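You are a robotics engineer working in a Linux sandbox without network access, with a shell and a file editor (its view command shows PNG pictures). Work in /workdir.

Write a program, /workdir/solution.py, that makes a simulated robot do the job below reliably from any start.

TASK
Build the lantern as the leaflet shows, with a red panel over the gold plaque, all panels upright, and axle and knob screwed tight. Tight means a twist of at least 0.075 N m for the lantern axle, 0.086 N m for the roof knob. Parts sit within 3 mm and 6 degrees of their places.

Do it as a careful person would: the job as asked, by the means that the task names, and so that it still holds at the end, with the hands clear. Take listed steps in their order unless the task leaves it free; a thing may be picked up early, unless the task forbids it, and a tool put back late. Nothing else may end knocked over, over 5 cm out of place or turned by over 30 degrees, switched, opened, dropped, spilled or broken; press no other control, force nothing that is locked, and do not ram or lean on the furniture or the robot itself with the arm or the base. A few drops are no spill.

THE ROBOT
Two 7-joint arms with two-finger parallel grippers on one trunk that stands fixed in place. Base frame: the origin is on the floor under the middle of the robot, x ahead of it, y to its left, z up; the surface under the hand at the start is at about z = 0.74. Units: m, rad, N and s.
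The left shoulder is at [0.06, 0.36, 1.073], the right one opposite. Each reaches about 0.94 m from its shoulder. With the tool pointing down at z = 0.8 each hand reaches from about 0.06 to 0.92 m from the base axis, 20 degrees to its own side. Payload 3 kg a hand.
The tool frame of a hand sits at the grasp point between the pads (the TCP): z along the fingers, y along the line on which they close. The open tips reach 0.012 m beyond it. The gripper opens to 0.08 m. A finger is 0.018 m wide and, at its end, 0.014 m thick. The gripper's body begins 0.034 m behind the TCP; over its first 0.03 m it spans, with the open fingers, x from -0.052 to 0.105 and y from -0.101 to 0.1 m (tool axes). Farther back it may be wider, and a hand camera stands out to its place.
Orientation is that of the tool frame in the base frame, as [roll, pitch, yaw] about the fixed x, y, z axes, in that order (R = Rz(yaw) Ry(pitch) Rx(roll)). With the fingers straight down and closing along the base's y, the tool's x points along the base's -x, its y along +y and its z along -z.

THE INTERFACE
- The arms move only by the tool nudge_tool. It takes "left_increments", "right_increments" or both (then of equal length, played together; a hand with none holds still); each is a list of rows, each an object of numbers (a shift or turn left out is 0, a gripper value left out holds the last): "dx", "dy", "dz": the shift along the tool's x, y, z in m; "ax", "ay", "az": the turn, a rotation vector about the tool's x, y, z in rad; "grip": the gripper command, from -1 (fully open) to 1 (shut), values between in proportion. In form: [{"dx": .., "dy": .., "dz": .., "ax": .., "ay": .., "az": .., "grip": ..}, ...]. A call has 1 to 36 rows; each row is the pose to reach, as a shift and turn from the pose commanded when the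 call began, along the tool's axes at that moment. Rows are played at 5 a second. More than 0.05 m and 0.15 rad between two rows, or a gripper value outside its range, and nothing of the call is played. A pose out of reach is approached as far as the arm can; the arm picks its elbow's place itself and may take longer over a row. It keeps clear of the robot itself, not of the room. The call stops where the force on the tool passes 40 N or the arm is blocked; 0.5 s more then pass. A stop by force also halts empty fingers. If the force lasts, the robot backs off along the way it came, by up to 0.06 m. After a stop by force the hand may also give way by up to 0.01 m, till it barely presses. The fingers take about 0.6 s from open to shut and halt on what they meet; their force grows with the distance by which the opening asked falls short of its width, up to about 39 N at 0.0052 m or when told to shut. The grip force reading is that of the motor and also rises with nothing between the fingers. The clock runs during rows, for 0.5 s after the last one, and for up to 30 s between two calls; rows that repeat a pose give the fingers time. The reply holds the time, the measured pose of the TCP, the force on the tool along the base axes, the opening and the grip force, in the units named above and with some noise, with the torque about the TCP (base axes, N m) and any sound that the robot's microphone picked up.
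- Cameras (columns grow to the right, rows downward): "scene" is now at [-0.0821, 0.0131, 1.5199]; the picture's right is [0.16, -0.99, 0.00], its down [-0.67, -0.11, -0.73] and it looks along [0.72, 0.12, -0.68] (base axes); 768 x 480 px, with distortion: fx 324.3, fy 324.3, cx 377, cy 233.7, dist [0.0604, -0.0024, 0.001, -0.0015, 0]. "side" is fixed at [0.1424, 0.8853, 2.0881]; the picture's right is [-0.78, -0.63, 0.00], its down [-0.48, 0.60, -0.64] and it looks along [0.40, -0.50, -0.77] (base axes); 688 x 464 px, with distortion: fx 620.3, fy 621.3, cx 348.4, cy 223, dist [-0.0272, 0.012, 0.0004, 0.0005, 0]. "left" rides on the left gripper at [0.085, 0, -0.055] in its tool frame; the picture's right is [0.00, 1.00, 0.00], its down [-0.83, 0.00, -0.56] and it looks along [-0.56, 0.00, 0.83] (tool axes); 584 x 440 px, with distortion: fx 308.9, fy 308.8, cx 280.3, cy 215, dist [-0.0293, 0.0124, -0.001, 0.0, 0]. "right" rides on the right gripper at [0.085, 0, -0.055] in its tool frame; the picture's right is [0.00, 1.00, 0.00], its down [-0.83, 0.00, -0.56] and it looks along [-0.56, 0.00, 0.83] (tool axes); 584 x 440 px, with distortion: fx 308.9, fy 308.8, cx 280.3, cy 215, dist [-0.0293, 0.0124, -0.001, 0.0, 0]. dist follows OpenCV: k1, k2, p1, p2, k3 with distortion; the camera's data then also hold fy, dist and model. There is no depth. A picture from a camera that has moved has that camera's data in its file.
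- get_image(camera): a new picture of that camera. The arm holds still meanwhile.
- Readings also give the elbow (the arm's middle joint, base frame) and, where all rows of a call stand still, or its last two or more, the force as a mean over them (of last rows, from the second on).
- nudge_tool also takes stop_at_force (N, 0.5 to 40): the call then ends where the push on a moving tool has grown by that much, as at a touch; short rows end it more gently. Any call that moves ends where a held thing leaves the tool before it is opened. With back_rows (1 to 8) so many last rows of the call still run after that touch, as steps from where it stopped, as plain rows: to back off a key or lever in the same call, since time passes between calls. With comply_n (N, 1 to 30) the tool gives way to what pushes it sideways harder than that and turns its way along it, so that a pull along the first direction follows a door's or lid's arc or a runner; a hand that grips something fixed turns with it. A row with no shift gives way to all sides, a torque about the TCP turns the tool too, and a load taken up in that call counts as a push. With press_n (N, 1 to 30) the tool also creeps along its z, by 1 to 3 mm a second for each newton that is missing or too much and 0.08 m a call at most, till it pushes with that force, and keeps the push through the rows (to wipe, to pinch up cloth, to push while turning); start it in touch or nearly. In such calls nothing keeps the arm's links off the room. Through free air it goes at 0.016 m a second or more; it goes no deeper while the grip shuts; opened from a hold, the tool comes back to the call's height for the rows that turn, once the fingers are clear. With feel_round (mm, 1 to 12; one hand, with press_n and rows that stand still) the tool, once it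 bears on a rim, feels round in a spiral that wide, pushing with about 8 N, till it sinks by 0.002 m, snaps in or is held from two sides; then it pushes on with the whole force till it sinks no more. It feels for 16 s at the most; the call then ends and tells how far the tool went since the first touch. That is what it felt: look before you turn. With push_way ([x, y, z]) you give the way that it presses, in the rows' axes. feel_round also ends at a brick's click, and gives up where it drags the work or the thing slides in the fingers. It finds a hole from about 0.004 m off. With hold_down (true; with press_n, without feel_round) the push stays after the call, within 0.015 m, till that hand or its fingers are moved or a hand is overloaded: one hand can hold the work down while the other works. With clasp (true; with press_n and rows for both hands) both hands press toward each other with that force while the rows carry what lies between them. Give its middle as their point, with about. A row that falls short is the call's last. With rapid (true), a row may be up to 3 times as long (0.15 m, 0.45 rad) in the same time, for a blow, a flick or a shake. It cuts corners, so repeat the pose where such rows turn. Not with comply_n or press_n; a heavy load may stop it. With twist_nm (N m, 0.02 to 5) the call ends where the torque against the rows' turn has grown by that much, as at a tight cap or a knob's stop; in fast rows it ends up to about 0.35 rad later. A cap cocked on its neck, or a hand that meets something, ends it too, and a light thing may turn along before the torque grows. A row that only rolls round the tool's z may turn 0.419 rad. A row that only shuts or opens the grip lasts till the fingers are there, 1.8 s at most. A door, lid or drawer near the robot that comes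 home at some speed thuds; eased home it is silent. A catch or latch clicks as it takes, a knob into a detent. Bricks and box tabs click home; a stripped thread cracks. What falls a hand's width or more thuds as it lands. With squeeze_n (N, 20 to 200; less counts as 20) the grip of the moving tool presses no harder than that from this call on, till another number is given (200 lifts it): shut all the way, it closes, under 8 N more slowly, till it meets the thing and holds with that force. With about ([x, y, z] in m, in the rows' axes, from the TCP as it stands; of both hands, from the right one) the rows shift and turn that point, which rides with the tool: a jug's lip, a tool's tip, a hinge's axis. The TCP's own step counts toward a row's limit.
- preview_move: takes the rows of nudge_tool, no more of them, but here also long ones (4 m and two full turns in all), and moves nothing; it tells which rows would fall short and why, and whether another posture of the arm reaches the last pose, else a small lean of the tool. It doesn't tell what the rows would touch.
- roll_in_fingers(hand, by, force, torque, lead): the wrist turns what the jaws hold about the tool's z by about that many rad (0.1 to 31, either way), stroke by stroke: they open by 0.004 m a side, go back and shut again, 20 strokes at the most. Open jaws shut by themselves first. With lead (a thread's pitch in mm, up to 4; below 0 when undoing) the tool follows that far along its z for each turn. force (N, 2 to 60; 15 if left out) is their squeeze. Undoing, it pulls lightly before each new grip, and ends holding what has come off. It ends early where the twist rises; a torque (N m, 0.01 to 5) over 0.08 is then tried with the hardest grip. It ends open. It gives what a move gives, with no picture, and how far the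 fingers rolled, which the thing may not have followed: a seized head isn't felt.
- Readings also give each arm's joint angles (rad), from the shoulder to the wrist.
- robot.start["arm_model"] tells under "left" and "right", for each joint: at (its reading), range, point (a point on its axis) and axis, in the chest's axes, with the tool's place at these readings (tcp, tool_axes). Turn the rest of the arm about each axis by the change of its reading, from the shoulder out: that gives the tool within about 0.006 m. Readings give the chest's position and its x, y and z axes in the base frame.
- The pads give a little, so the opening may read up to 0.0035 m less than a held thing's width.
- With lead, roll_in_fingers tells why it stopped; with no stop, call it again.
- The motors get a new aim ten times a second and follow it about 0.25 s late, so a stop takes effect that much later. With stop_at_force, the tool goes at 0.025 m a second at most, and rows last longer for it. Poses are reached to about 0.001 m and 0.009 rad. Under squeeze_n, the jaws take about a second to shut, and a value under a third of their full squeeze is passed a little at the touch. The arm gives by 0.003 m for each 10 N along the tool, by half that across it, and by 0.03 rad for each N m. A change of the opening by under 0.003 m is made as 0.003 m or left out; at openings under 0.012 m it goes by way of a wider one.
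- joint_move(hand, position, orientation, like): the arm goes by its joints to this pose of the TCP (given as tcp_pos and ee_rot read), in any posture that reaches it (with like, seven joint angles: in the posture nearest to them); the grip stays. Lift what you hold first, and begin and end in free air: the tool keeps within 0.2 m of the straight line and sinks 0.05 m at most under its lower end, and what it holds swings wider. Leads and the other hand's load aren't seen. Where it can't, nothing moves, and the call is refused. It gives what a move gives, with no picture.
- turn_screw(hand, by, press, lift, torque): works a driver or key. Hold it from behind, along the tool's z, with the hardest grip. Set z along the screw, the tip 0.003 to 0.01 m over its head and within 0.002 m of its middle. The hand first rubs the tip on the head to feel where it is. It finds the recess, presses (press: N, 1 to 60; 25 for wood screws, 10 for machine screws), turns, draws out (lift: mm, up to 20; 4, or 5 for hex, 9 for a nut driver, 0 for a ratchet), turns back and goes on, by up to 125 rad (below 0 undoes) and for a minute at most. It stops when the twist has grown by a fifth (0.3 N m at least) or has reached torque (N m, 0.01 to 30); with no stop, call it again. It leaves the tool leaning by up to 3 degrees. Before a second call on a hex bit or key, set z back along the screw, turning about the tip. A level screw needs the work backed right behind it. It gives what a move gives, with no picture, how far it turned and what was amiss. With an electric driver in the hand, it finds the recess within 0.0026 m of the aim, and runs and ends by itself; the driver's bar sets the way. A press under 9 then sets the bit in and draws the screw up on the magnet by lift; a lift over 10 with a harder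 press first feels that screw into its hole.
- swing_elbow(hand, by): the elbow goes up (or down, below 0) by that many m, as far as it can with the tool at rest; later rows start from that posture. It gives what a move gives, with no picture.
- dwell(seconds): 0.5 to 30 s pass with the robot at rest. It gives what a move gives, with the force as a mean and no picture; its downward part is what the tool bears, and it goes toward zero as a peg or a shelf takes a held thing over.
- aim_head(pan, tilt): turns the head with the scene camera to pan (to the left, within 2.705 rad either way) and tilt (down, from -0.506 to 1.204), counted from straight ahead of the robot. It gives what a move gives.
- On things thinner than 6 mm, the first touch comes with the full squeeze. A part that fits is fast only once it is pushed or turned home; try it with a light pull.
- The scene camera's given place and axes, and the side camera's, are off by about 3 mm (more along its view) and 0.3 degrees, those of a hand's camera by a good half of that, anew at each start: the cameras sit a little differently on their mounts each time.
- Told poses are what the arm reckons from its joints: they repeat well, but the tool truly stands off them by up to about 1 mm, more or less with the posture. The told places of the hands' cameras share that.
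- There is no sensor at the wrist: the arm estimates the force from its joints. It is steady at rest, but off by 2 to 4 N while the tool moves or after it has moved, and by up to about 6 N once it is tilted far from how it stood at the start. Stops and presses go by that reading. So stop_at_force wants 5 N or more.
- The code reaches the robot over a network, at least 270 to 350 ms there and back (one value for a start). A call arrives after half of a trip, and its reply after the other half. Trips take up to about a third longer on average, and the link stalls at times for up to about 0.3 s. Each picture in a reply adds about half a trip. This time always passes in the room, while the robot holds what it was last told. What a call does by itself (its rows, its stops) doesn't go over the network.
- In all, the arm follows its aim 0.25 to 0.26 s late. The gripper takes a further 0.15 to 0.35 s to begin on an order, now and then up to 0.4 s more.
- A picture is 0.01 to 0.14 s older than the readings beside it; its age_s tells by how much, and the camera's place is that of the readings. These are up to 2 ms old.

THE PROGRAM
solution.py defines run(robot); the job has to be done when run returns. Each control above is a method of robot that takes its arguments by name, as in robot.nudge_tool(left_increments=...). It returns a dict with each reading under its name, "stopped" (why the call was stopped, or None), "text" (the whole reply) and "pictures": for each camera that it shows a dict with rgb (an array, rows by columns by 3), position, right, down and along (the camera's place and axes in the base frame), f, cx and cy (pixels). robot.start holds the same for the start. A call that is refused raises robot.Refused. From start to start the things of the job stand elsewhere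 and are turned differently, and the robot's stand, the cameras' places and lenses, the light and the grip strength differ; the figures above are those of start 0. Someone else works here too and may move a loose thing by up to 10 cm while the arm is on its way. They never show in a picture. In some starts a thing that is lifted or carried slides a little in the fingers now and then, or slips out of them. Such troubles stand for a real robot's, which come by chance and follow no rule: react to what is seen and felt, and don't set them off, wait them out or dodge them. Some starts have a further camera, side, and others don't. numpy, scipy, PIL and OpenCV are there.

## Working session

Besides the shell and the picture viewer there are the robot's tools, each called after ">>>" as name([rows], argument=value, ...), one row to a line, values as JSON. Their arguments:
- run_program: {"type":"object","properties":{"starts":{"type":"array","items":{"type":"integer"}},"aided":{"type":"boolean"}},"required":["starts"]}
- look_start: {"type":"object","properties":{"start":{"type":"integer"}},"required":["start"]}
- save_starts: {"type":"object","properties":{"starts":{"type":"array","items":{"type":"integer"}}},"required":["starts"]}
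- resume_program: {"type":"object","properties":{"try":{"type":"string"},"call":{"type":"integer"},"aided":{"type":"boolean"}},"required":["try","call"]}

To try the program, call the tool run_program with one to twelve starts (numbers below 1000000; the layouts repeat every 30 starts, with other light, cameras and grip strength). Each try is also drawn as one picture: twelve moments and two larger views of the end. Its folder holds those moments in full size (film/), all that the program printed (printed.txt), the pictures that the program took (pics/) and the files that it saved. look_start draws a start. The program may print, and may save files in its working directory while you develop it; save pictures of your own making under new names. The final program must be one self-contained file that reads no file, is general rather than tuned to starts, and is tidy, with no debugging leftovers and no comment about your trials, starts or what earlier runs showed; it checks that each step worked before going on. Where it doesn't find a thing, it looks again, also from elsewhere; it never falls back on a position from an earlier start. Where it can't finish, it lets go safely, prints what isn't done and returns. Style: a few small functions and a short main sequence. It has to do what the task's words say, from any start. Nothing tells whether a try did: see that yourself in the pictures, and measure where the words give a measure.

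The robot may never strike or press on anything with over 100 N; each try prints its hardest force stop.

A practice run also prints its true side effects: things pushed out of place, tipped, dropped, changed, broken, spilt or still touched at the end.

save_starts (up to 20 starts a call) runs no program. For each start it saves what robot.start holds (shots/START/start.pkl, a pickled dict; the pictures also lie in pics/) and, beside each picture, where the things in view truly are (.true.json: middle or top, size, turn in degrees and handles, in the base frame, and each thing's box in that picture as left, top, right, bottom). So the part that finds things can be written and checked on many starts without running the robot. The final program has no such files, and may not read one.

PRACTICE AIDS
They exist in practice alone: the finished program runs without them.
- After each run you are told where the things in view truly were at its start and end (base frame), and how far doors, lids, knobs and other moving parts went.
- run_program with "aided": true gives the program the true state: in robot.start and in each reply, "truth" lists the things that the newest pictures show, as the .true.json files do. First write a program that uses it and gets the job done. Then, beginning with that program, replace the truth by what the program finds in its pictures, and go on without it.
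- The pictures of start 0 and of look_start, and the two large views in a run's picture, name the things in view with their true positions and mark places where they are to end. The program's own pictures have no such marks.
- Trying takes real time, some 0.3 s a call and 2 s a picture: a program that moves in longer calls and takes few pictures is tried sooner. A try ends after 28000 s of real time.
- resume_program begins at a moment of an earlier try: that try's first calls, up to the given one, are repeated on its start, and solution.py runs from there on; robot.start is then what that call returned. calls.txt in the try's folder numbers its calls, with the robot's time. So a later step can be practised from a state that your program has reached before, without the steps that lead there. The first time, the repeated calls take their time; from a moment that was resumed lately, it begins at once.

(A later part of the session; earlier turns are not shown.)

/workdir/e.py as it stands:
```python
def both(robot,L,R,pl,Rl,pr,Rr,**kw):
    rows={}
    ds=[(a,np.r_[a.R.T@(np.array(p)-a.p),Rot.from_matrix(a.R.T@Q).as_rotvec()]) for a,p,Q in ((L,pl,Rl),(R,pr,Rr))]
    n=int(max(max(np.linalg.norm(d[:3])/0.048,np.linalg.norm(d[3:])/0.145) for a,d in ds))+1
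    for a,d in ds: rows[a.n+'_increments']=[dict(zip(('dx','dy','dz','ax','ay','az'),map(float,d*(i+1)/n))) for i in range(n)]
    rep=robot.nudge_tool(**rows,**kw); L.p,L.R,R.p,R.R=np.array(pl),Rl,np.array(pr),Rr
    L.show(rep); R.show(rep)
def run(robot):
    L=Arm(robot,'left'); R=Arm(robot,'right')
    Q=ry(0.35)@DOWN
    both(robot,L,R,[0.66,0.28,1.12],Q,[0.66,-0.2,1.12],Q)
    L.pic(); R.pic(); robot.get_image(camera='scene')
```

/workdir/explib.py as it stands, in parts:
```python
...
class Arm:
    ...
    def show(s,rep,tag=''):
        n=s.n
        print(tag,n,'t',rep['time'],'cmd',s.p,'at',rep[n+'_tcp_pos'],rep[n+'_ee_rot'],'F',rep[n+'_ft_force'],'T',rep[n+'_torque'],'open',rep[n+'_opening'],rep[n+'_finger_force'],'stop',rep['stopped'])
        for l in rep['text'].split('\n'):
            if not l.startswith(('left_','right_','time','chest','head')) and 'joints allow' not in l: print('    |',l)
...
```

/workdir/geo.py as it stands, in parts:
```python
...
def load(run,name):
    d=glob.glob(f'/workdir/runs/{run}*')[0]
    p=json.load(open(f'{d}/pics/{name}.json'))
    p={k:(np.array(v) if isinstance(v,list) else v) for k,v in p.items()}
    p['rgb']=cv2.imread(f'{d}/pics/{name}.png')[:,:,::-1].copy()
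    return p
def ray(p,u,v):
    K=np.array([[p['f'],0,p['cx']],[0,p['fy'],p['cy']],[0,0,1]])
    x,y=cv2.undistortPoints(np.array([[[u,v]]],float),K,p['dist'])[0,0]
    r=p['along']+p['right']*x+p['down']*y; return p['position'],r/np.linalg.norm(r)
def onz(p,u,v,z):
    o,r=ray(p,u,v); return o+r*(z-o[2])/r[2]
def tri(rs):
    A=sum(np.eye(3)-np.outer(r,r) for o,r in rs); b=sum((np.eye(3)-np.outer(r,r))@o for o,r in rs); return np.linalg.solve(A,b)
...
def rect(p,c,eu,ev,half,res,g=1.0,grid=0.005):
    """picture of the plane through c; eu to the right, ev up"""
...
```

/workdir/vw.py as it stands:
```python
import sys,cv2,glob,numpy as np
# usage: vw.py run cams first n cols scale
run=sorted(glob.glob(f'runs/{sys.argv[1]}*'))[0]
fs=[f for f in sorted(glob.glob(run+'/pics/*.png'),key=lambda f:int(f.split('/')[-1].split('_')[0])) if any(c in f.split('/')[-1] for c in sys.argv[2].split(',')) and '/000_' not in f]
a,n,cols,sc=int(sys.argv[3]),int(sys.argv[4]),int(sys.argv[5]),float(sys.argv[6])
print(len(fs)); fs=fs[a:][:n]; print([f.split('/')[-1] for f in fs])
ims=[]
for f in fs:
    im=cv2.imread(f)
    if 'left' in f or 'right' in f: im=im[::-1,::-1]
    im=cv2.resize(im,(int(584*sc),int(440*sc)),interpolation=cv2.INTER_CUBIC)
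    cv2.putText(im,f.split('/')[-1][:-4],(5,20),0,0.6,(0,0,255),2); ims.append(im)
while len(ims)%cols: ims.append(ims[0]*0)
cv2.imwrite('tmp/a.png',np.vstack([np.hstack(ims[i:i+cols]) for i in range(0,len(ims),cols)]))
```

View /workdir/tmp/a.png

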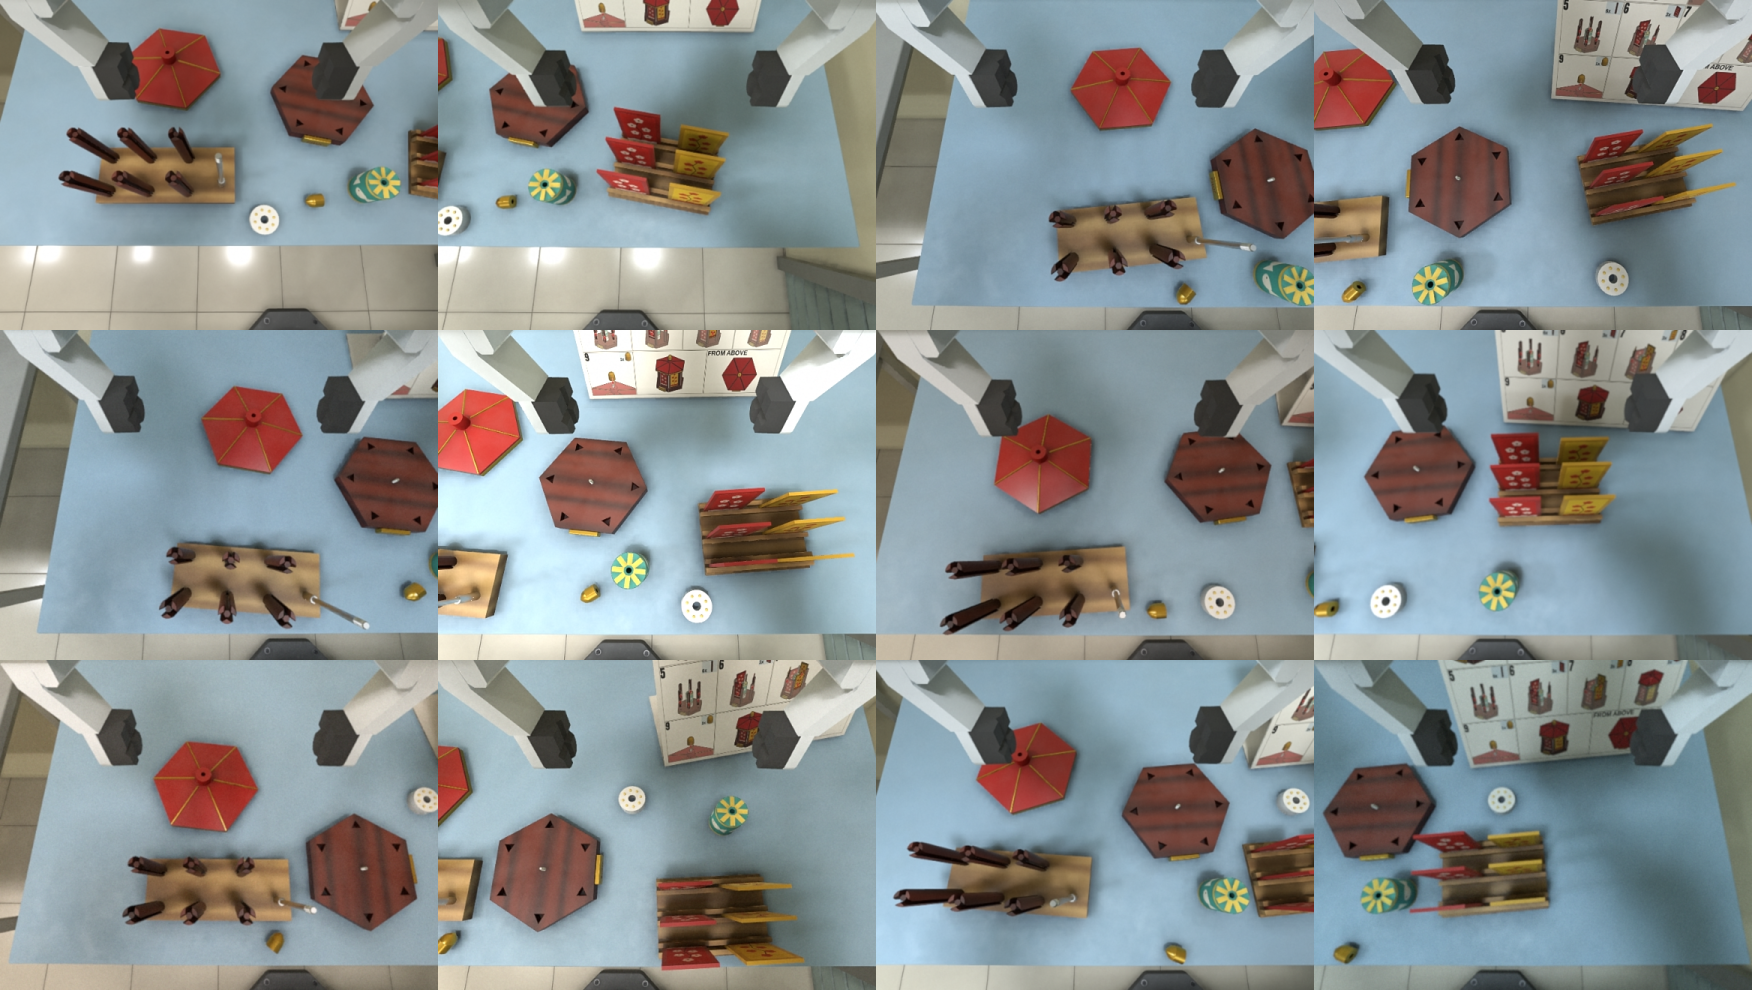

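```bash
cd /workdir
ls runs/007_start34/pics; python3 - <<'EOF'
from geo import *
X,Y,Z=np.eye(3)
a=rect(load('005','007_left'),[0.595,0.31,0.76],-Y,X,(0.18,0.08),0.0004,0.8,grid=0.01)
import math
t=math.radians(3); eu=np.array([math.sin(t),-math.cos(t),0]); ev=np.array([math.cos(t),math.sin(t),0])
b=rect(load('005','054_right'),[0.552,-0.285,0.748],eu,ev,(0.18,0.1),0.0004,0.8,grid=0.01)
c=rect(load('005','013_left'),[0.595,0.19,0.85],-Y,Z,(0.03,0.11),0.00025,0.8,grid=0.01)
d=rect(load('005','042_right'),[0.499,-0.288,0.81],eu,Z,(0.11,0.11),0.0004,0.8,grid=0.01)
im=np.zeros((900,900+240+550,3),np.uint8)
im[:400,:900]=a[:400,:900]; im[400:900,:900]=b[:500,:900]; im[:880,900:1140]=c[:880,:240]; im[:550,1140:]=d[:550,:550]
e=cv2.imread('runs/005_start4/pics/016_left.png')[::-1,::-1]
f=cv2.imread('runs/006_start4/pics/006_left.png')[::-1,::-1]
im[550:900,1140:1690]=cv2.resize(f[50:155,90:255],(550,350),interpolation=cv2.INTER_CUBIC).astype(float).__truediv__(255).__pow__(0.5).__mul__(255)
cv2.imwrite('tmp/a.png',im)
EOF
```

```text
000_left.json
000_left.png
000_right.json
000_right.png
000_scene.json
000_scene.png
000_side.json
000_side.png
002_left.json
002_left.png
003_right.json
003_right.png
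004_scene.json
004_scene.png
```

View /workdir/tmp/a.png

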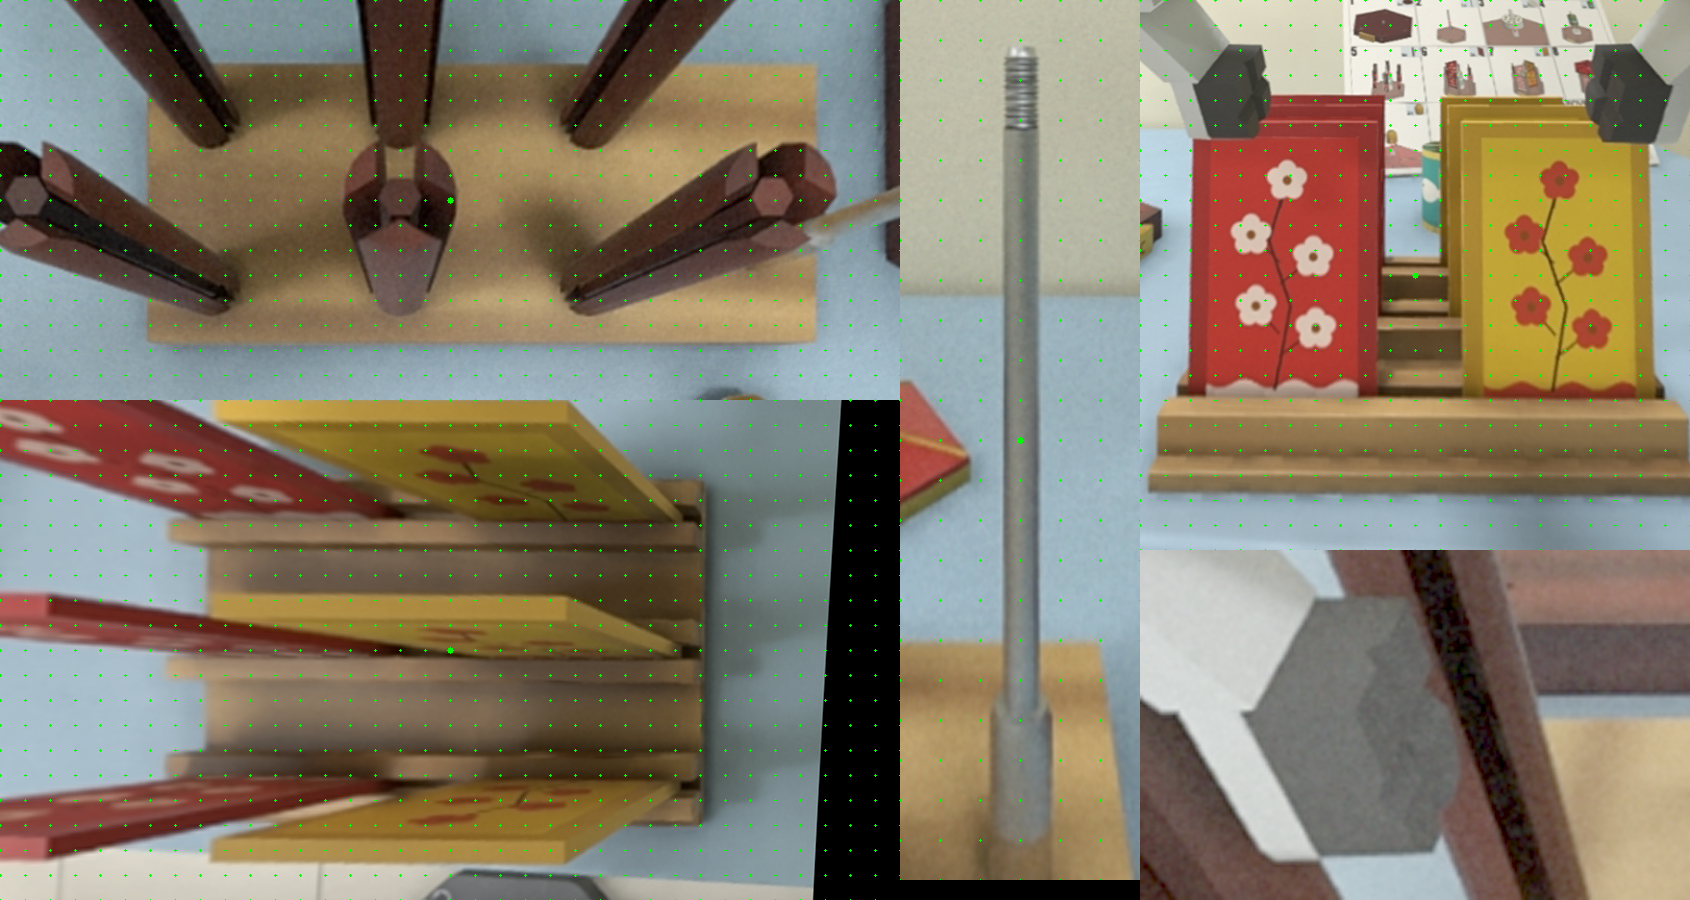

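```bash
cd /workdir && python3 - <<'EOF'
from geo import *
X,Y,Z=np.eye(3)
f=lambda u,v:(583-u/1.1,439-v/1.1)
p5,p9,p13,p16=[load('005',n) for n in ('005_left','009_left','013_left','016_left')]
top=tri([ray(p9,*f(1616-1284,273)),ray(p13,*f(334,567-484))]); print('top',top)
foot=tri([ray(p16,*f(974-642,778-484)),ray(p13,*f(331,887-484)),ray(p5,*f(420,229))]); print('foot',foot)
c=np.array([top[0],top[1],0])
ims=[rect(p13,c+[0,0,0.93],-Y,Z,(0.012,0.025),0.00007,0.8,grid=0.005),rect(p16,c+[0,0,0.78],-Y,Z,(0.012,0.025),0.00007,0.8,grid=0.005),rect(p13,c+[0,0,0.78],-Y,Z,(0.012,0.025),0.00007,0.8,grid=0.005)]
a=cv2.imread('runs/005_start4/pics/018_left.png')[::-1,::-1][170:275,235:340]
b=cv2.imread('runs/005_start4/pics/021_left.png')[::-1,::-1][180:285,245:350]
k=np.vstack([cv2.resize(i,(350,350),interpolation=cv2.INTER_CUBIC) for i in (a,b)])
cv2.imwrite('tmp/a.png',np.hstack([i[:700] for i in ims]+[k]))
# base geometry from socket corners
p=load('005','025_left')
g=cv2.GaussianBlur(p['rgb'][...,0].astype(np.float32),(0,0),0.8)
n,lab,st,ce=cv2.connectedComponentsWithStats((g<45).astype(np.uint8))
for z in (0.762,0.764):
  P=np.array([onz(p,*ce[i],z) for i in range(1,n) if 120<st[i,4]<450])
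  print(z,P[:,:2].mean(0),np.linalg.norm(P[:,:2]-[0.632,0.022],axis=1))
EOF
```

```text
top [0.5729 0.1896 0.9456]
foot [0.5736 0.19   0.7615]
0.762 [0.6128 0.049 ] [0.1608 0.2062 0.0885 0.0908 0.083  0.0901 0.0818 0.0861]
0.764 [0.6128 0.0488] [0.1593 0.2042 0.0878 0.09   0.0822 0.0892 0.0808 0.0851]
```

View /workdir/tmp/a.png

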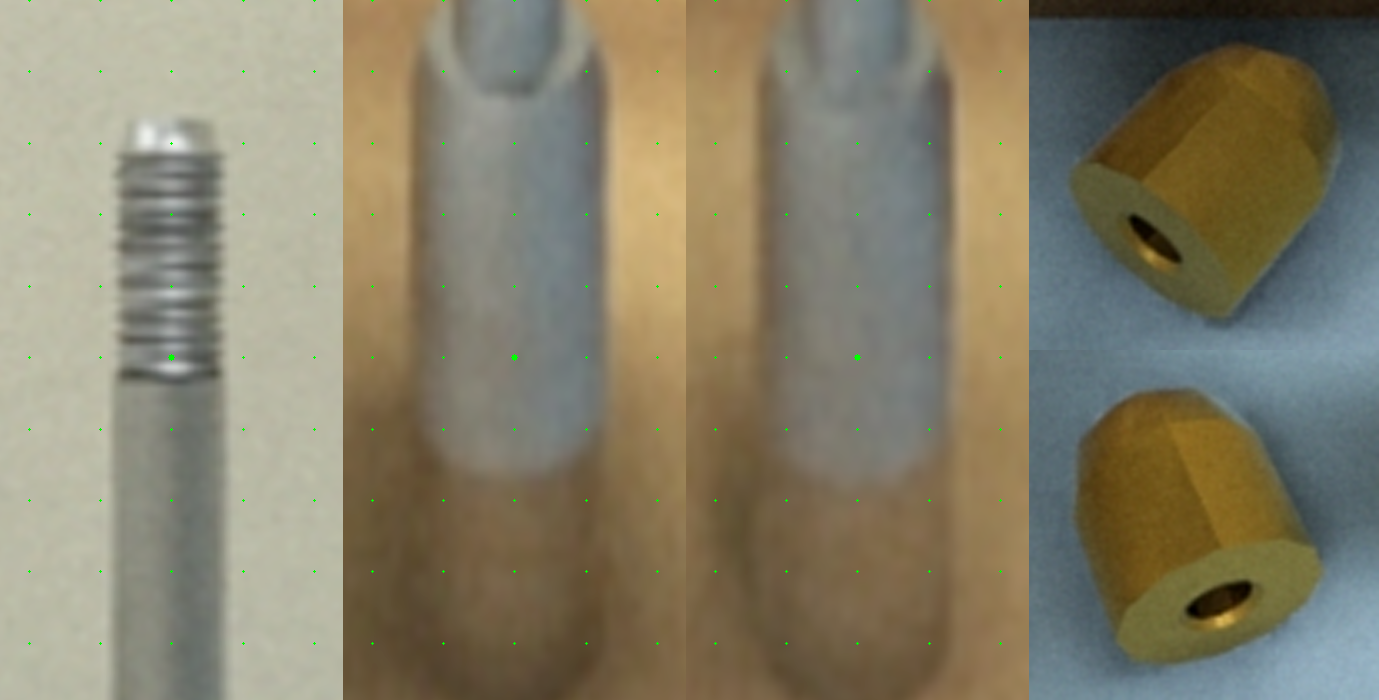

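```bash
cd /workdir
mkdir -p src && cat > src/a_head.py <<'EOF'
"""Builds the stall lantern: axle, lamp, drum, posts, red and yellow panels, roof, knob."""
import cv2
import numpy as np
from scipy.spatial.transform import Rotation

X, Y, Z = np.eye(3)
PI = np.pi


class Trouble(Exception):
    """A step can't be finished."""


def turn(vector):
    return Rotation.from_rotvec(vector).as_matrix()


def rotvec(matrix):
    return Rotation.from_matrix(matrix).as_rotvec()


def heading(angle):
    angle = np.asarray(angle, float)
    return np.stack([np.cos(angle), np.sin(angle), 0 * angle], -1)


def bearing(vector):
    return np.arctan2(vector[1], vector[0])


def wrap(angle, period=2 * PI):
    return (angle + period / 2) % period - period / 2


def norm(vector):
    return np.linalg.norm(vector, axis=-1)


def unit(vector):
    return vector / np.maximum(norm(vector), 1e-9)[..., None]


def at(point, z):
    return np.array([point[0], point[1], z])


class Pose:
    """A place p and axes R."""

    def __init__(self, p, R=np.eye(3)):
        self.p, self.R = np.array(p, float), R

    def __matmul__(self, other):
        if isinstance(other, Pose):
            return Pose(self @ other.p, self.R @ other.R)
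        return np.asarray(other) @ self.R.T + self.p

    def inverse(self):
        return Pose(-self.p @ self.R, self.R.T)

    def shifted(self, vector):
        return Pose(self.p + vector, self.R)

    @property
    def yaw(self):
        return bearing(self.R[:, 0])


def standing(point, yaw=0.0):
    return Pose(point, turn(yaw * Z))


EOF
cat > src/c_view.py <<'EOF'
# ---------------------------------------------------------------- pictures

class View:
    """A picture with its camera; colours are logarithms, so shade is an offset."""

    def __init__(self, picture, shift=(0, 0, 0)):
        self.camera = Pose(picture["position"], np.array([picture[k] for k in ("right", "down", "along")]).T)
        self.camera = self.camera.shifted(self.camera.R @ np.array(shift, float))
        self.focal = np.array([picture["f"], picture.get("fy", picture["f"])])
        self.centre = np.array([picture["cx"], picture["cy"]])
        self.dist = picture.get("dist", np.zeros(5))
        self.colour = np.log(cv2.GaussianBlur(picture["rgb"].astype(np.float32), (0, 0), 0.7) + 12)
        self.free = np.ones(self.colour.shape[:2], np.float32)

    def project(self, points):
        local = self.camera.inverse() @ points
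        xy = np.clip(local[..., :2] / np.maximum(local[..., 2:], 1e-3), -1.6, 1.6)
        x, y, r2 = xy[..., 0], xy[..., 1], (xy ** 2).sum(-1)
        k1, k2, p1, p2, k3 = self.dist
        xy = xy * (1 + r2 * (k1 + r2 * (k2 + r2 * k3)))[..., None]
        xy += np.stack([2 * p1 * x * y + p2 * (r2 + 2 * x * x), p1 * (r2 + 2 * y * y) + 2 * p2 * x * y], -1)
        return xy * self.focal + self.centre

    def sample(self, image, pixels):
        pixels = pixels.astype(np.float32)
        return cv2.remap(image, pixels[..., 0], pixels[..., 1], cv2.INTER_LINEAR)


EOF
python3 - <<'EOF'
import pickle,numpy as np,cv2
exec(open('src/a_head.py').read()); exec(open('src/c_view.py').read())
np.set_printoptions(precision=4,suppress=True)
acc=[]
for s in range(30):
    d=pickle.load(open(f'shots/{s}/start.pkl','rb'))
    for h in ('left','right'):
        p=d['pictures'][h]; v=View(p)
        T=Pose(d[h+'_tcp_pos'],Rotation.from_euler('xyz',d[h+'_ee_rot']).as_matrix())
        c=T.inverse()@v.camera
        if s<4: print(s,h,c.p,c.R[:,2],c.R[:,0],p['cx'],p['cy'],p['f'],p['dist'])
        acc.append(np.r_[c.p,rotvec(c.R)])
acc=np.array(acc); print(acc.mean(0),acc.std(0))
ims=[]
for s in range(12):
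    d=pickle.load(open(f'shots/{s}/start.pkl','rb')); ims.append(cv2.resize(d['pictures']['right']['rgb'][285:395,90:190,::-1],None,fx=2.6,fy=2.6,interpolation=cv2.INTER_CUBIC))
cv2.imwrite('tmp/a.png',np.vstack([np.hstack(ims[:6]),np.hstack(ims[6:])]))
EOF
```

```text
0 left [ 0.085   0.0004 -0.0555] [-0.5633  0.0014  0.8263] [ 0.0011  1.     -0.0009] 280.3 215.0 308.9 [-0.0293  0.0124 -0.001   0.      0.    ]
0 right [ 0.0844  0.0003 -0.0562] [-0.5625  0.0009  0.8268] [ 0.0006  1.     -0.0006] 280.3 215.0 308.9 [-0.0293  0.0124 -0.001   0.      0.    ]
1 left [ 0.085  -0.0003 -0.0553] [-0.5636 -0.0011  0.826 ] [-0.0008  1.      0.0008] 280.3 215.0 308.9 [-0.0293  0.0124 -0.001   0.      0.    ]
1 right [ 0.0855 -0.0004 -0.0561] [-0.5642 -0.0011  0.8257] [-0.0004  1.      0.0009] 280.3 215.0 308.9 [-0.0293  0.0124 -0.001   0.      0.    ]
2 left [ 0.0852 -0.0005 -0.0553] [-0.5608 -0.0011  0.828 ] [-0.0001  1.      0.0012] 280.3 215.0 308.9 [-0.0293  0.0124 -0.001   0.      0.    ]
2 right [ 0.0855 -0.0005 -0.0562] [-0.5613 -0.0012  0.8276] [-0.0005  1.      0.0011] 280.3 215.0 308.9 [-0.0293  0.0124 -0.001   0.      0.    ]
3 left [ 0.0854  0.0001 -0.0552] [-0.5615 -0.0005  0.8275] [-0.0028  1.     -0.0012] 280.3 215.0 308.9 [-0.0293  0.0124 -0.001   0.      0.    ]
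3 right [ 0.085   0.0008 -0.056 ] [-0.5622 -0.0013  0.8271] [-0.002   1.      0.0002] 280.3 215.0 308.9 [-0.0293  0.0124 -0.001   0.      0.    ]
[ 0.0851 -0.0001 -0.0556 -0.4678 -0.4676  1.5199] [0.0005 0.0005 0.0004 0.0013 0.0012 0.0011]
```

View /workdir/tmp/a.png

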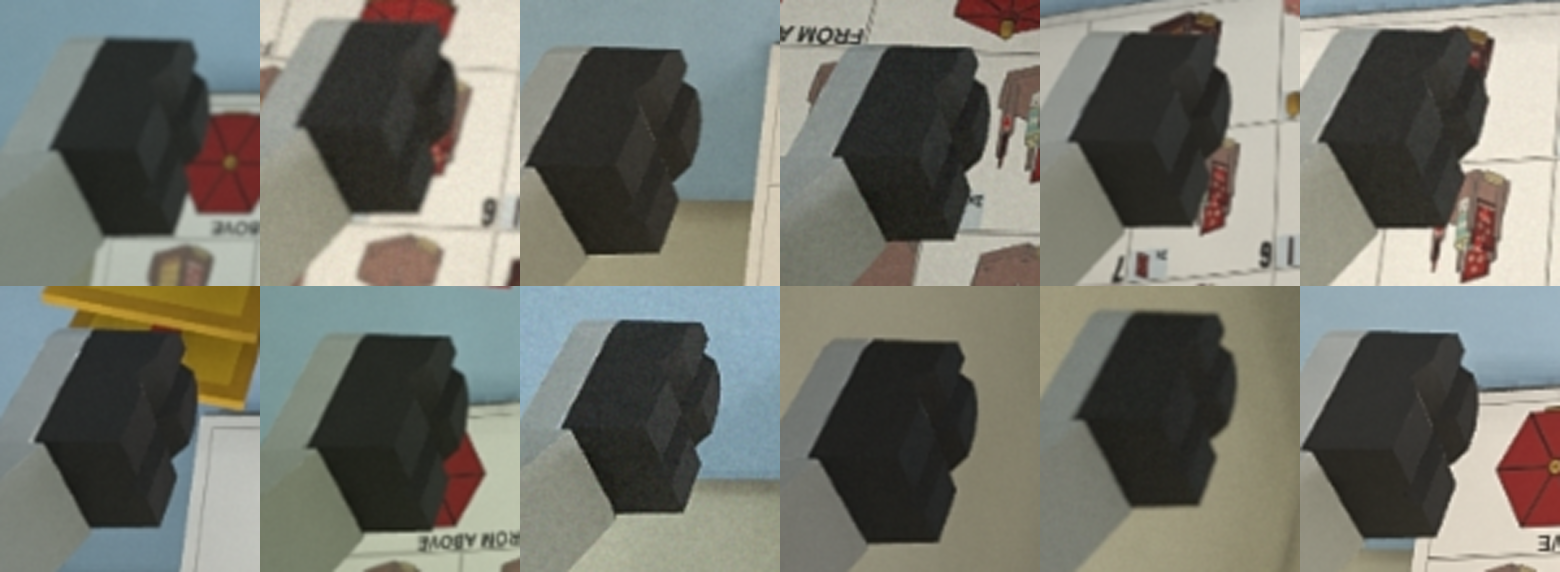

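```bash
cd /workdir && cat >> src/c_view.py <<'EOF'
def find_edges(view, points, tangents, contrast, reach):
    """For points on a model's edges: the normal in the picture, the edge's offset along it, its strength.

    contrast weighs the three colours so that they rise toward the right of the tangent; zeros take any edge.
    """
    pixels = view.project(points)
    along = unit(view.project(points + 1e-4 * tangents) - pixels)
    normal = along[:, ::-1] * [-1, 1]
    steps = np.arange(-reach - 1.5, reach + 1.6, 0.5)
    line = pixels[:, None] + steps[:, None] * normal[:, None]
    profile = sum(view.sample(view.colour, line + side * along[:, None]) for side in (-1, 0, 1)) / 3
    rise = (profile[:, 4:] - profile[:, :-4]) / 2
    rise = np.where(contrast.any(1)[:, None], np.einsum("nsc,nc->ns", rise, contrast), norm(rise))
    peak = (rise[:, 1:-1] >= rise[:, :-2]) & (rise[:, 1:-1] >= rise[:, 2:])
    merit = peak * np.sqrt(rise[:, 1:-1].clip(0)) * np.exp(-0.5 * (steps[3:-3] / reach) ** 2)
    best, rows = merit.argmax(1) + 1, np.arange(len(points))
    before, top, after = (rise[rows, best + k] for k in (-1, 0, 1))
    offset = steps[2:-2][best] + np.clip(0.25 * (before - after) / np.minimum(before - 2 * top + after, -1e-6), -0.5, 0.5)
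    seen = (view.sample(view.free, line[:, [0, len(steps) // 2, -1]]).min(1) > 0.99)
    return pixels + offset[:, None] * normal, normal, np.clip(top / 0.06 - 0.3, 0, 1) * (merit.max(1) > 0) * seen, seen


def fit(views, model, start, spread, reaches=(8, 5, 3, 2, 2)):
    """Moves a model's parameters till its edges lie on the pictures' edges; also gives the share that do."""
    start, spread = np.array(start, float), np.array(spread, float)
    value = start.copy()
    for reach in reaches:
        rows, share, count = [], 0, 1e-6
        for view in views:
            points, tangents, contrast, shown = model(value, view)
            found, normal, weight, seen = find_edges(view, points, tangents, contrast, reach)
            pixels = view.project(points)
            slopes = [(view.project(model(value + step, view)[0]) - pixels) * 100 for step in np.diag(spread / 100)]
            gap = ((found - pixels) * normal).sum(1)
            rows.append(np.c_[(np.array(slopes) * normal).sum(2).T, gap, weight * shown])
            share += (weight * shown)[abs(gap) < 1.2].sum()
            count += (seen * shown).sum()
        rows = np.vstack(rows)
        slopes, gap, weight = rows[:, :-2], rows[:, -2], rows[:, -1]
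        step = np.zeros(len(value))
        for scale in (0.6, 0.4, 0.25, 0.2):
            trust = weight / (1 + ((gap - slopes @ step) / (scale * reach)) ** 2) ** 2 / 2
            step = np.linalg.solve((slopes.T * trust) @ slopes + np.eye(len(value)),
                                   (slopes.T * trust) @ gap + (start - value) / spread)
        value = value + step * spread
    return value, share / max(count, 20)


LIGHTER, BLUER, ANY = np.ones(3) / 3, np.array([-0.6, 0, 0.6]), np.zeros(3)


def edge(first, last, count, contrast=ANY, shown=True):
    """Samples of a straight edge: points, tangents, contrast and whether they show."""
    first, last = np.array(first, float), np.array(last, float)
    points = first + np.linspace(0.12, 0.88, count)[:, None] * (last - first)
    return points, np.tile(unit(last - first), (count, 1)), np.tile(contrast, (count, 1)), np.full(count, shown)


def join(parts, pose=Pose((0, 0, 0))):
    points, tangents, contrast, shown = (np.concatenate(column) for column in zip(*parts))
    return pose @ points, tangents @ pose.R.T, contrast, shown


EOF
cat > dv.py <<'EOF'
import pickle,glob,json,re,sys,time
for f in sorted(glob.glob('/workdir/src/[a-y]_*.py')): exec(compile(open(f).read(),f,'exec'))
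from geo import load
np.set_printoptions(precision=4,suppress=True,linewidth=160)
def truth(s):
    seen={}
    for f in sorted(glob.glob(f'/workdir/shots/{s%30}/pics/*.true.json')):
        for t in json.load(open(f))['things']: seen[(t['name'],tuple(t['centre']))]=t
    return lambda n:[t for t in seen.values() if n in t['name']]
def draw(v,rgb,samples,sc=2,col=(0,255,0),im=None,g=0.7):
    if im is None: im=cv2.resize((255*(rgb[:,:,::-1]/255.)**g).astype(np.uint8),None,fx=sc,fy=sc,interpolation=cv2.INTER_CUBIC)
    for q,s in zip(v.project(samples[0]),samples[3]):
        if s: cv2.circle(im,(int((q[0]+.5)*sc*16-8),int((q[1]+.5)*sc*16-8)),16,col,-1,cv2.LINE_AA,4)
    return im
EOF
python3 - <<'EOF'
exec(open('dv.py').read())
for run in ('005','006'):
    d=glob.glob(f'runs/{run}*')[0]
    L=[(l.split()[0],)+tuple(map(eval,re.search(r' at (\[.*?\]) (\[.*?\])',l).groups())) for l in open(d+'/printed.txt') if l.startswith(' ')and ' at ' in l]
    for f in sorted(glob.glob(d+'/pics/*[tf]t.json')+glob.glob(d+'/pics/*ht.json'))[2::2]:
        n=f.split('/')[-1][:-5]; v=View(load(run,n))
        cs=[Pose(p,Rotation.from_euler('xyz',e).as_matrix()).inverse()@v.camera for h,p,e in L if h in n]
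        c=min(cs,key=lambda c:norm(c.p-[.085,0,-.0556])+norm(rotvec(c.R)-[-0.4678,-0.4676,1.5199]))
        print(run,n,c.p,rotvec(c.R))
EOF
```

```text
005 005_left [ 0.0855  0.0002 -0.0547] [-0.4675 -0.4684  1.5202]
005 009_left [ 0.0855  0.     -0.0551] [-0.4664 -0.4663  1.5209]
005 016_left [ 0.0855 -0.0003 -0.0557] [-0.4672 -0.4678  1.5208]
005 021_left [ 0.0845 -0.0002 -0.0552] [-0.4673 -0.4675  1.519 ]
005 027_left [ 0.0854 -0.0009 -0.0555] [-0.467  -0.4673  1.5211]
005 034_left [ 0.0851 -0.0001 -0.0555] [-0.468  -0.4672  1.5208]
005 042_right [ 0.0851 -0.0001 -0.0562] [-0.4662 -0.4677  1.5201]
005 051_right [ 0.0858  0.0006 -0.0558] [-0.4665 -0.4682  1.5205]
006 006_left [ 0.0845 -0.0001 -0.0547] [-0.467  -0.468   1.5198]
006 012_left [ 0.0847 -0.0005 -0.055 ] [-0.4681 -0.4685  1.5194]
006 018_right [ 0.0845  0.0006 -0.0559] [-0.4673 -0.4676  1.5208]
006 023_right [ 0.0845  0.0006 -0.0559] [-0.4673 -0.4676  1.5209]
006 029_right [ 0.0842  0.0005 -0.0551] [-0.4668 -0.4696  1.5201]
006 034_right [ 0.0841  0.0004 -0.0551] [-0.4666 -0.4693  1.52  ]
```

```bash
cd /workdir && python3 - <<'EOF'
exec(open('dv.py').read())
MOUNT=Pose([.085,0,-.0555],turn([-0.4675,-0.4675,1.5202]))
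print(MOUNT.R)
A=[]
for run in ['005','006']+[f'007_start{s}' for s in range(30,36)]:
    d=glob.glob(f'runs/{run}*')[0]
    L=[(l.split()[0],np.array(re.search(r'cmd \[(.*?)\]',l).group(1).split(),float))+tuple(map(eval,re.search(r' at (\[.*?\]) (\[.*?\])',l).groups())) for l in open(d+'/printed.txt') if l.startswith(' ')and ' at ' in l]
    for f in sorted(glob.glob(d+'/pics/*[tf]t.json')+glob.glob(d+'/pics/*ht.json'))[2:]:
        n=f.split('/')[-1][:-5]; v=View(load(run,n)); T=v.camera@MOUNT.inverse()
        h,c,p,e=min([l for l in L if l[0] in n],key=lambda l:norm(T.p-l[2])+norm(rotvec(T.R.T@Rotation.from_euler('xyz',l[3]).as_matrix())))
        A.append(np.r_[T.p-c,p-c,T.p-p]*1000)
A=np.array(A); print(A[:8].round(1)); print(A.mean(0).round(2),A.std(0).round(2))
EOF
```

```text
[[-0.0004 -0.8271 -0.562 ]
 [ 1.     -0.0004 -0.0001]
 [-0.0001 -0.562   0.8271]]
[[-0.8 -0.4 -1.   0.  -0.5 -0.6 -0.8  0.1 -0.4]
 [-0.7 -0.  -0.5 -0.3  0.5  0.1 -0.4 -0.5 -0.6]
 [-0.9 -0.4 -0.3 -0.2 -0.4  0.  -0.7 -0.  -0.3]
 [-0.  -0.3 -0.4 -0.1  0.1 -0.1  0.1 -0.4 -0.3]
 [-0.1 -0.  -0.   0.4  0.3  0.  -0.5 -0.3 -0. ]
 [-0.3 -0.3 -0.5  0.   0.  -0.3 -0.3 -0.3 -0.2]
 [-0.8  0.   0.1 -0.9  0.5  0.4  0.1 -0.5 -0.3]
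 [-0.9 -0.5 -0.3 -0.2 -0.3  0.  -0.7 -0.2 -0.3]]
[-0.57  0.11  0.06 -0.16  0.09 -0.11 -0.41  0.02  0.17] [0.46 0.62 0.54 0.36 0.51 0.47 0.32 0.45 0.59]
```

```bash
cd /workdir && python3 - <<'EOF'
exec(open('dv.py').read())
MOUNT=Pose([.085,0,-.0555],turn([-0.4675,-0.4675,1.5202]))
G=np.array([0.009,0.0495,-0.009,0.0485,0.009,-0.009])
def pads(g):
    x0,yo,z0,ya,z1,x1=g; parts=[]
    for s in (1,-1):
        c=[(x1,s*ya,z0),(x0,s*ya,z0)]
        parts+=[edge((x0,s*yo,z1),(x0,s*yo,z0),16,-s*LIGHTER),edge((x0,s*ya,z0),(x1,s*ya,z0),14,-s*LIGHTER),
                edge((x0,s*0.042,z1),(x0,s*yo,z1),8,-s*LIGHTER),edge((x1,s*ya,z0),(x1,s*0.042,z0),8,-s*LIGHTER)]
    return parts
pics=[pickle.load(open(f'shots/{s}/start.pkl','rb'))['pictures'][h] for s in range(30) for h in ('left','right')]
views=[View(p) for p in pics]
for it in range(4):
    res=[]
    for v in views:
        T=v.camera@MOUNT.inverse()
        x,sh=fit([v],lambda x,v:join(pads(G+np.r_[0,0,0,x[3:]]),T.shifted(-T.R@x[:3])),np.zeros(6),[.003]*3+[.001]*3,(14,10,6,3,2,2))
        res.append(np.r_[x*1000,sh])
    res=np.array(res); m=np.mean(res[res[:,-1]>0.7],0); print(G,m,res.std(0),res[:,-1].min())
    G[3:]+=m[3:6]/1000; G[[0,5]]-=m[0]/1000; G[[2,4]]-=m[2]/1000
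    if it==0:
        T=v.camera@MOUNT.inverse(); cv2.imwrite('tmp/a.png',draw(v,pics[-1]['rgb'],join(pads(G),T.shifted(-T.R@x[:3])),3)[800:1250])
print(G); print(res[8:10])
EOF
```

```text
[ 0.009   0.0495 -0.009   0.0485  0.009  -0.009 ] [ 0.5163 -0.0328 -2.7646 -0.5874 -2.1132  0.9751  0.9389] [1.4962 1.2572 1.3577 0.511  0.8627 0.533  0.1339] 0.48161837323838247
[ 0.0085  0.0495 -0.0062  0.0479  0.0097 -0.0085] [ 0.0274 -0.0758 -0.4698  0.1655 -0.4648  0.3616  0.9923] [1.4982 1.2585 1.8259 0.0937 0.1986 0.137  0.0198] 0.8913043381379964
[ 0.0085  0.0495 -0.0058  0.0481  0.0097 -0.0082] [-0.0003 -0.0759 -0.0092  0.0123 -0.0856  0.0524  0.996 ] [1.4986 1.2586 1.8298 0.0798 0.0932 0.1038 0.0129] 0.9130434683364841
[ 0.0085  0.0495 -0.0058  0.0481  0.0096 -0.0082] [-0.0004 -0.0761 -0.0011  0.0016 -0.0226  0.0127  0.996 ] [1.4985 1.2585 1.8302 0.0791 0.0754 0.0973 0.014 ] 0.9021739032372402
[ 0.0085  0.0495 -0.0058  0.0481  0.0096 -0.0081]
[[-1.7051 -0.2815  0.7712 -0.0015 -0.0416 -0.0131  1.    ]
 [ 0.7135  1.3029 -1.3843  0.0238  0.0146  0.0676  0.9785]]
```

View /workdir/tmp/a.png

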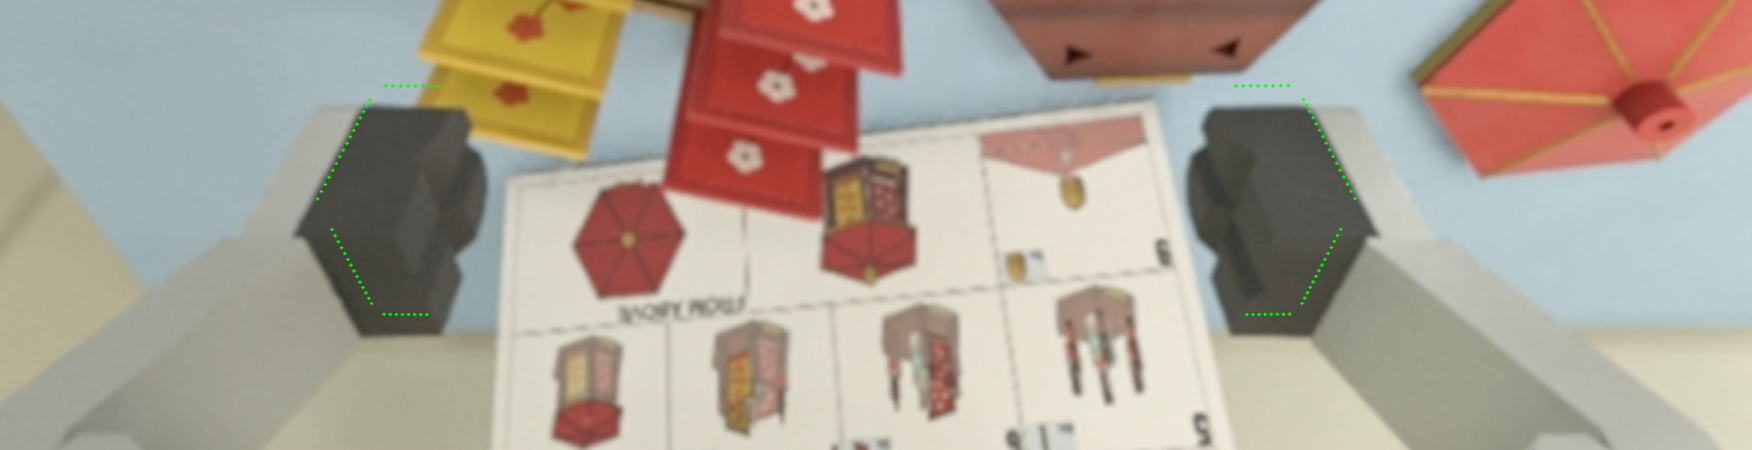

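```bash
cd /workdir && cat >> src/a_head.py <<'EOF'
TABLE = 0.74
MOUNT = Pose((0.085, 0, -0.0555), turn((-0.4675, -0.4675, 1.5202)))  # a hand's camera, in the tool frame


EOF
cat > src/d_models.py <<'EOF'
def arc(centre, radius, count, contrast=ANY, first=0.0, last=2 * PI):
    """Samples of a level circle; seen from above, contrast rises outward."""
    angle = first + (np.arange(count) + 0.5) / count * (last - first)
    return centre + radius * heading(angle), heading(angle + PI / 2), np.tile(contrast, (count, 1)), np.full(count, True)


def polygon(centre, radius, sides, first, count, contrast=ANY):
    corners = centre + radius * heading(first + np.arange(sides + 1) * 2 * PI / sides)
    return [edge(a, b, count, contrast) for a, b in zip(corners, corners[1:])]


def flanks(eye, radius, low, high, count, contrast=ANY):
    """The two outlines of an upright cylinder, for a camera at eye."""
    half = np.arccos(min(radius / norm(eye[:2]), 1))
    left, right = radius * heading(bearing(eye) - half), radius * heading(bearing(eye) + half)
    return [edge(left + high * Z, left + low * Z, count, contrast), edge(right + low * Z, right + high * Z, count, contrast)]


def near_rim(eye, radius, z, count, contrast=ANY):
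    half = np.arccos(min(radius / norm(eye[:2]), 1))
    return arc(z * Z, radius, count, contrast, bearing(eye) - half, bearing(eye) + half)


def far_rim(eye, radius, z, count, contrast=ANY):
    half = np.arccos(min(radius / norm(eye[:2]), 1))
    return arc(z * Z, radius, count, contrast, bearing(eye) + half, bearing(eye) - half + 2 * PI)


def pad_edges(eye):
    """The outer edges of the open fingers' dark pads, in the tool frame."""
    parts = []
    for s in (1, -1):
        parts += [edge((0.0085, s * 0.0495, 0.0096), (0.0085, s * 0.0495, -0.0058), 16, -s * LIGHTER),
                  edge((0.0085, s * 0.0481, -0.0058), (-0.0081, s * 0.0481, -0.0058), 14, -s * LIGHTER),
                  edge((0.0085, s * 0.042, 0.0096), (0.0085, s * 0.0495, 0.0096), 8, -s * LIGHTER),
                  edge((-0.0081, s * 0.0481, -0.0058), (-0.0081, s * 0.042, -0.0058), 8, -s * LIGHTER)]
    return parts


def camera_error(picture):
    """How far a hand's camera sits from its told place, in its own axes, by where it sees the pads."""
    view = View(picture)
    tool = view.camera @ MOUNT.inverse()
    tries = [fit([view], lambda x, _: join(pad_edges(None), tool.shifted(-view.camera.R @ x)), start, [0.003] * 3,
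                 (14, 10, 6, 3, 2, 2)) for start in np.r_[[np.zeros(3)], 0.003 * np.eye(3), -0.003 * np.eye(3)]]
    return max(tries, key=lambda result: result[1])[0]


EOF
cat >> dv.py <<'EOF'
import functools
@functools.cache
def cal(run,hand): return camera_error(load(run,'000_'+hand)) if hand in('left','right') else np.zeros(3)
def V(run,name):
    p=load(run,name); v=View(p,cal(run,name.split('_')[1])); v.rgb=p['rgb']; return v
def crop(v,samples,sc=3,pad=15,size=None,g=0.7):
    im=draw(v,v.rgb,samples,sc,g=g); q=v.project(samples[0]); a=np.clip(q.min(0)-pad,0,None)*sc; b=(q.max(0)+pad)*sc
    im=im[int(a[1]):int(b[1]),int(a[0]):int(b[0])][::-1,::-1]
    if size:
        k=size/max(im.shape[:2]); im=cv2.resize(im,None,fx=k,fy=k,interpolation=cv2.INTER_AREA)[:size,:size]; o=np.zeros((size,size,3),np.uint8); o[:im.shape[0],:im.shape[1]]=im; return o
    return im
def sheet(ims,cols,f='/workdir/tmp/a.png'):
    ims=list(ims)
    while len(ims)%cols: ims.append(ims[0]*0)
    cv2.imwrite(f,np.vstack([np.hstack(ims[i:i+cols]) for i in range(0,len(ims),cols)]))
EOF
python3 - <<'EOF'
exec(open('dv.py').read())
ims=[]
def base(x,v):
    top,R,rs,rt,Rb=x[3:]
    parts=polygon(top*Z,R,6,0,20)
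    for k in range(6): parts+=polygon(rs*heading(k*PI/3)+top*Z,rt,3,k*PI/3,6,LIGHTER)
    pose=standing(at(x,TABLE),x[2]); eye=pose.inverse()@v.camera.p
    for k,e in enumerate(polygon(0*Z,Rb,6,0,20,BLUER)): parts.append(e[:3]+(e[3]&(eye@heading(k*PI/3+PI/6)>0.12),))
    return join(parts,pose)
vs=[V('005',n) for n in('025_left','027_left','030_left','009_left')]
print(cal('005','left'),cal('005','right'))
x,s=fit(vs,base,[.632,.026,0,.022,.11,.086,.011,.11],[.003,.003,.03]+[.003]*5); print('base',x*1000,s)
for v in vs+[V('007_start34',n) for n in('002_left','003_right')]:
    y,s=fit([v],base,x,[.003,.003,.03]+[1e-6]*5); print(y[:3]*1000,s)
ims.append(crop(vs[0],base(x,vs[0]),3,size=500))
def lamp(x,v):
    h,R,r=x[2:]; pose=standing(at(x,TABLE)); eye=pose.inverse()@v.camera.p
    return join([arc(h*Z,R,50),arc(h*Z,r,20,LIGHTER),near_rim(eye,R,0,20)]+flanks(eye,R,0,h,5),pose)
vs=[V('005',n) for n in('047_right','051_right','038_right')]
x,s=fit(vs,lamp,[.775,-.132,.018,.027,.0076],[.002]*5,(5,3,2,2)); print('lamp',x*1000,s); ims.append(crop(vs[0],lamp(x,vs[0]),4,size=500))
def drum(x,v):
    h,R,r,h2=x[2:]; pose=standing(at(x,TABLE)); eye=pose.inverse()@v.camera.p
    return join([arc(h*Z,R,50),arc(h2*Z,r,20,LIGHTER),near_rim(eye,R,0,20)]+flanks(eye,R,0,h,15),pose)
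vs=[V('005',n) for n in('051_right','054_right','038_right')]
x,s=fit(vs,drum,[.731,-.318,.066,.028,.0046,.067],[.002]*6,(5,3,2,2)); print('drum',x*1000,s); ims.append(crop(vs[0],drum(x,vs[0]),4,size=500))
def roof(x,v):
    h,R,top,rb,r,low,Rb=x[3:]; pose=standing(at(x,TABLE),x[2]); eye=pose.inverse()@v.camera.p
    parts=polygon(h*Z,R,6,0,20)+[arc(top*Z,rb,30),arc(top*Z,r,16,LIGHTER),near_rim(eye,rb,low,12)]
    for k,e in enumerate(polygon(0*Z,Rb,6,0,20,BLUER)): parts.append(e[:3]+(e[3]&(eye@heading(k*PI/3+PI/6)>0.15),))
    return join(parts,pose)
vs=[V('005',n) for n in('034_left','007_left','009_left')]+[V('006','012_left')]
x,s=fit(vs,roof,[.809,.328,.419,.012,.112,.055,.015,.0045,.038,.105],[.002,.002,.02]+[.003]*7,(5,4,3,2,2)); print('roof',x*1000,s)
ims+=[crop(v,roof(x,v),3,size=500) for v in (vs[0],vs[1],vs[3])]
sheet(ims,3)
EOF
```

```text
[-0.0003  0.001   0.0015] [ 0.0013  0.0002 -0.0016]
base [631.865   25.9733   6.1995  23.4392 109.738   85.0539  10.3896 109.5815] 0.908107399644616
[631.8625  26.0471   6.2035] 0.9868421009349031
[631.9623  25.7578   6.5212] 0.9356435597245368
[631.9163  25.9115   4.2818] 0.9308254951338715
[631.3967  26.3669   6.3011] 0.8520044097549503
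[631.411   25.7473   3.4517] 0.8380964094887642
[632.1918  27.1345   4.6985] 0.9055638493012936
lamp [ 774.5439 -132.0393   20.1338   27.169     7.4236] 0.889721875178032
drum [ 731.5883 -318.9413   69.0114   28.7383    4.3126   69.005 ] 0.7744688367918938
roof [808.8705 327.7203 411.4883  12.4714 111.8662  54.7632  15.0373   3.9151  35.228  109.0699] 0.8514576206065366
```

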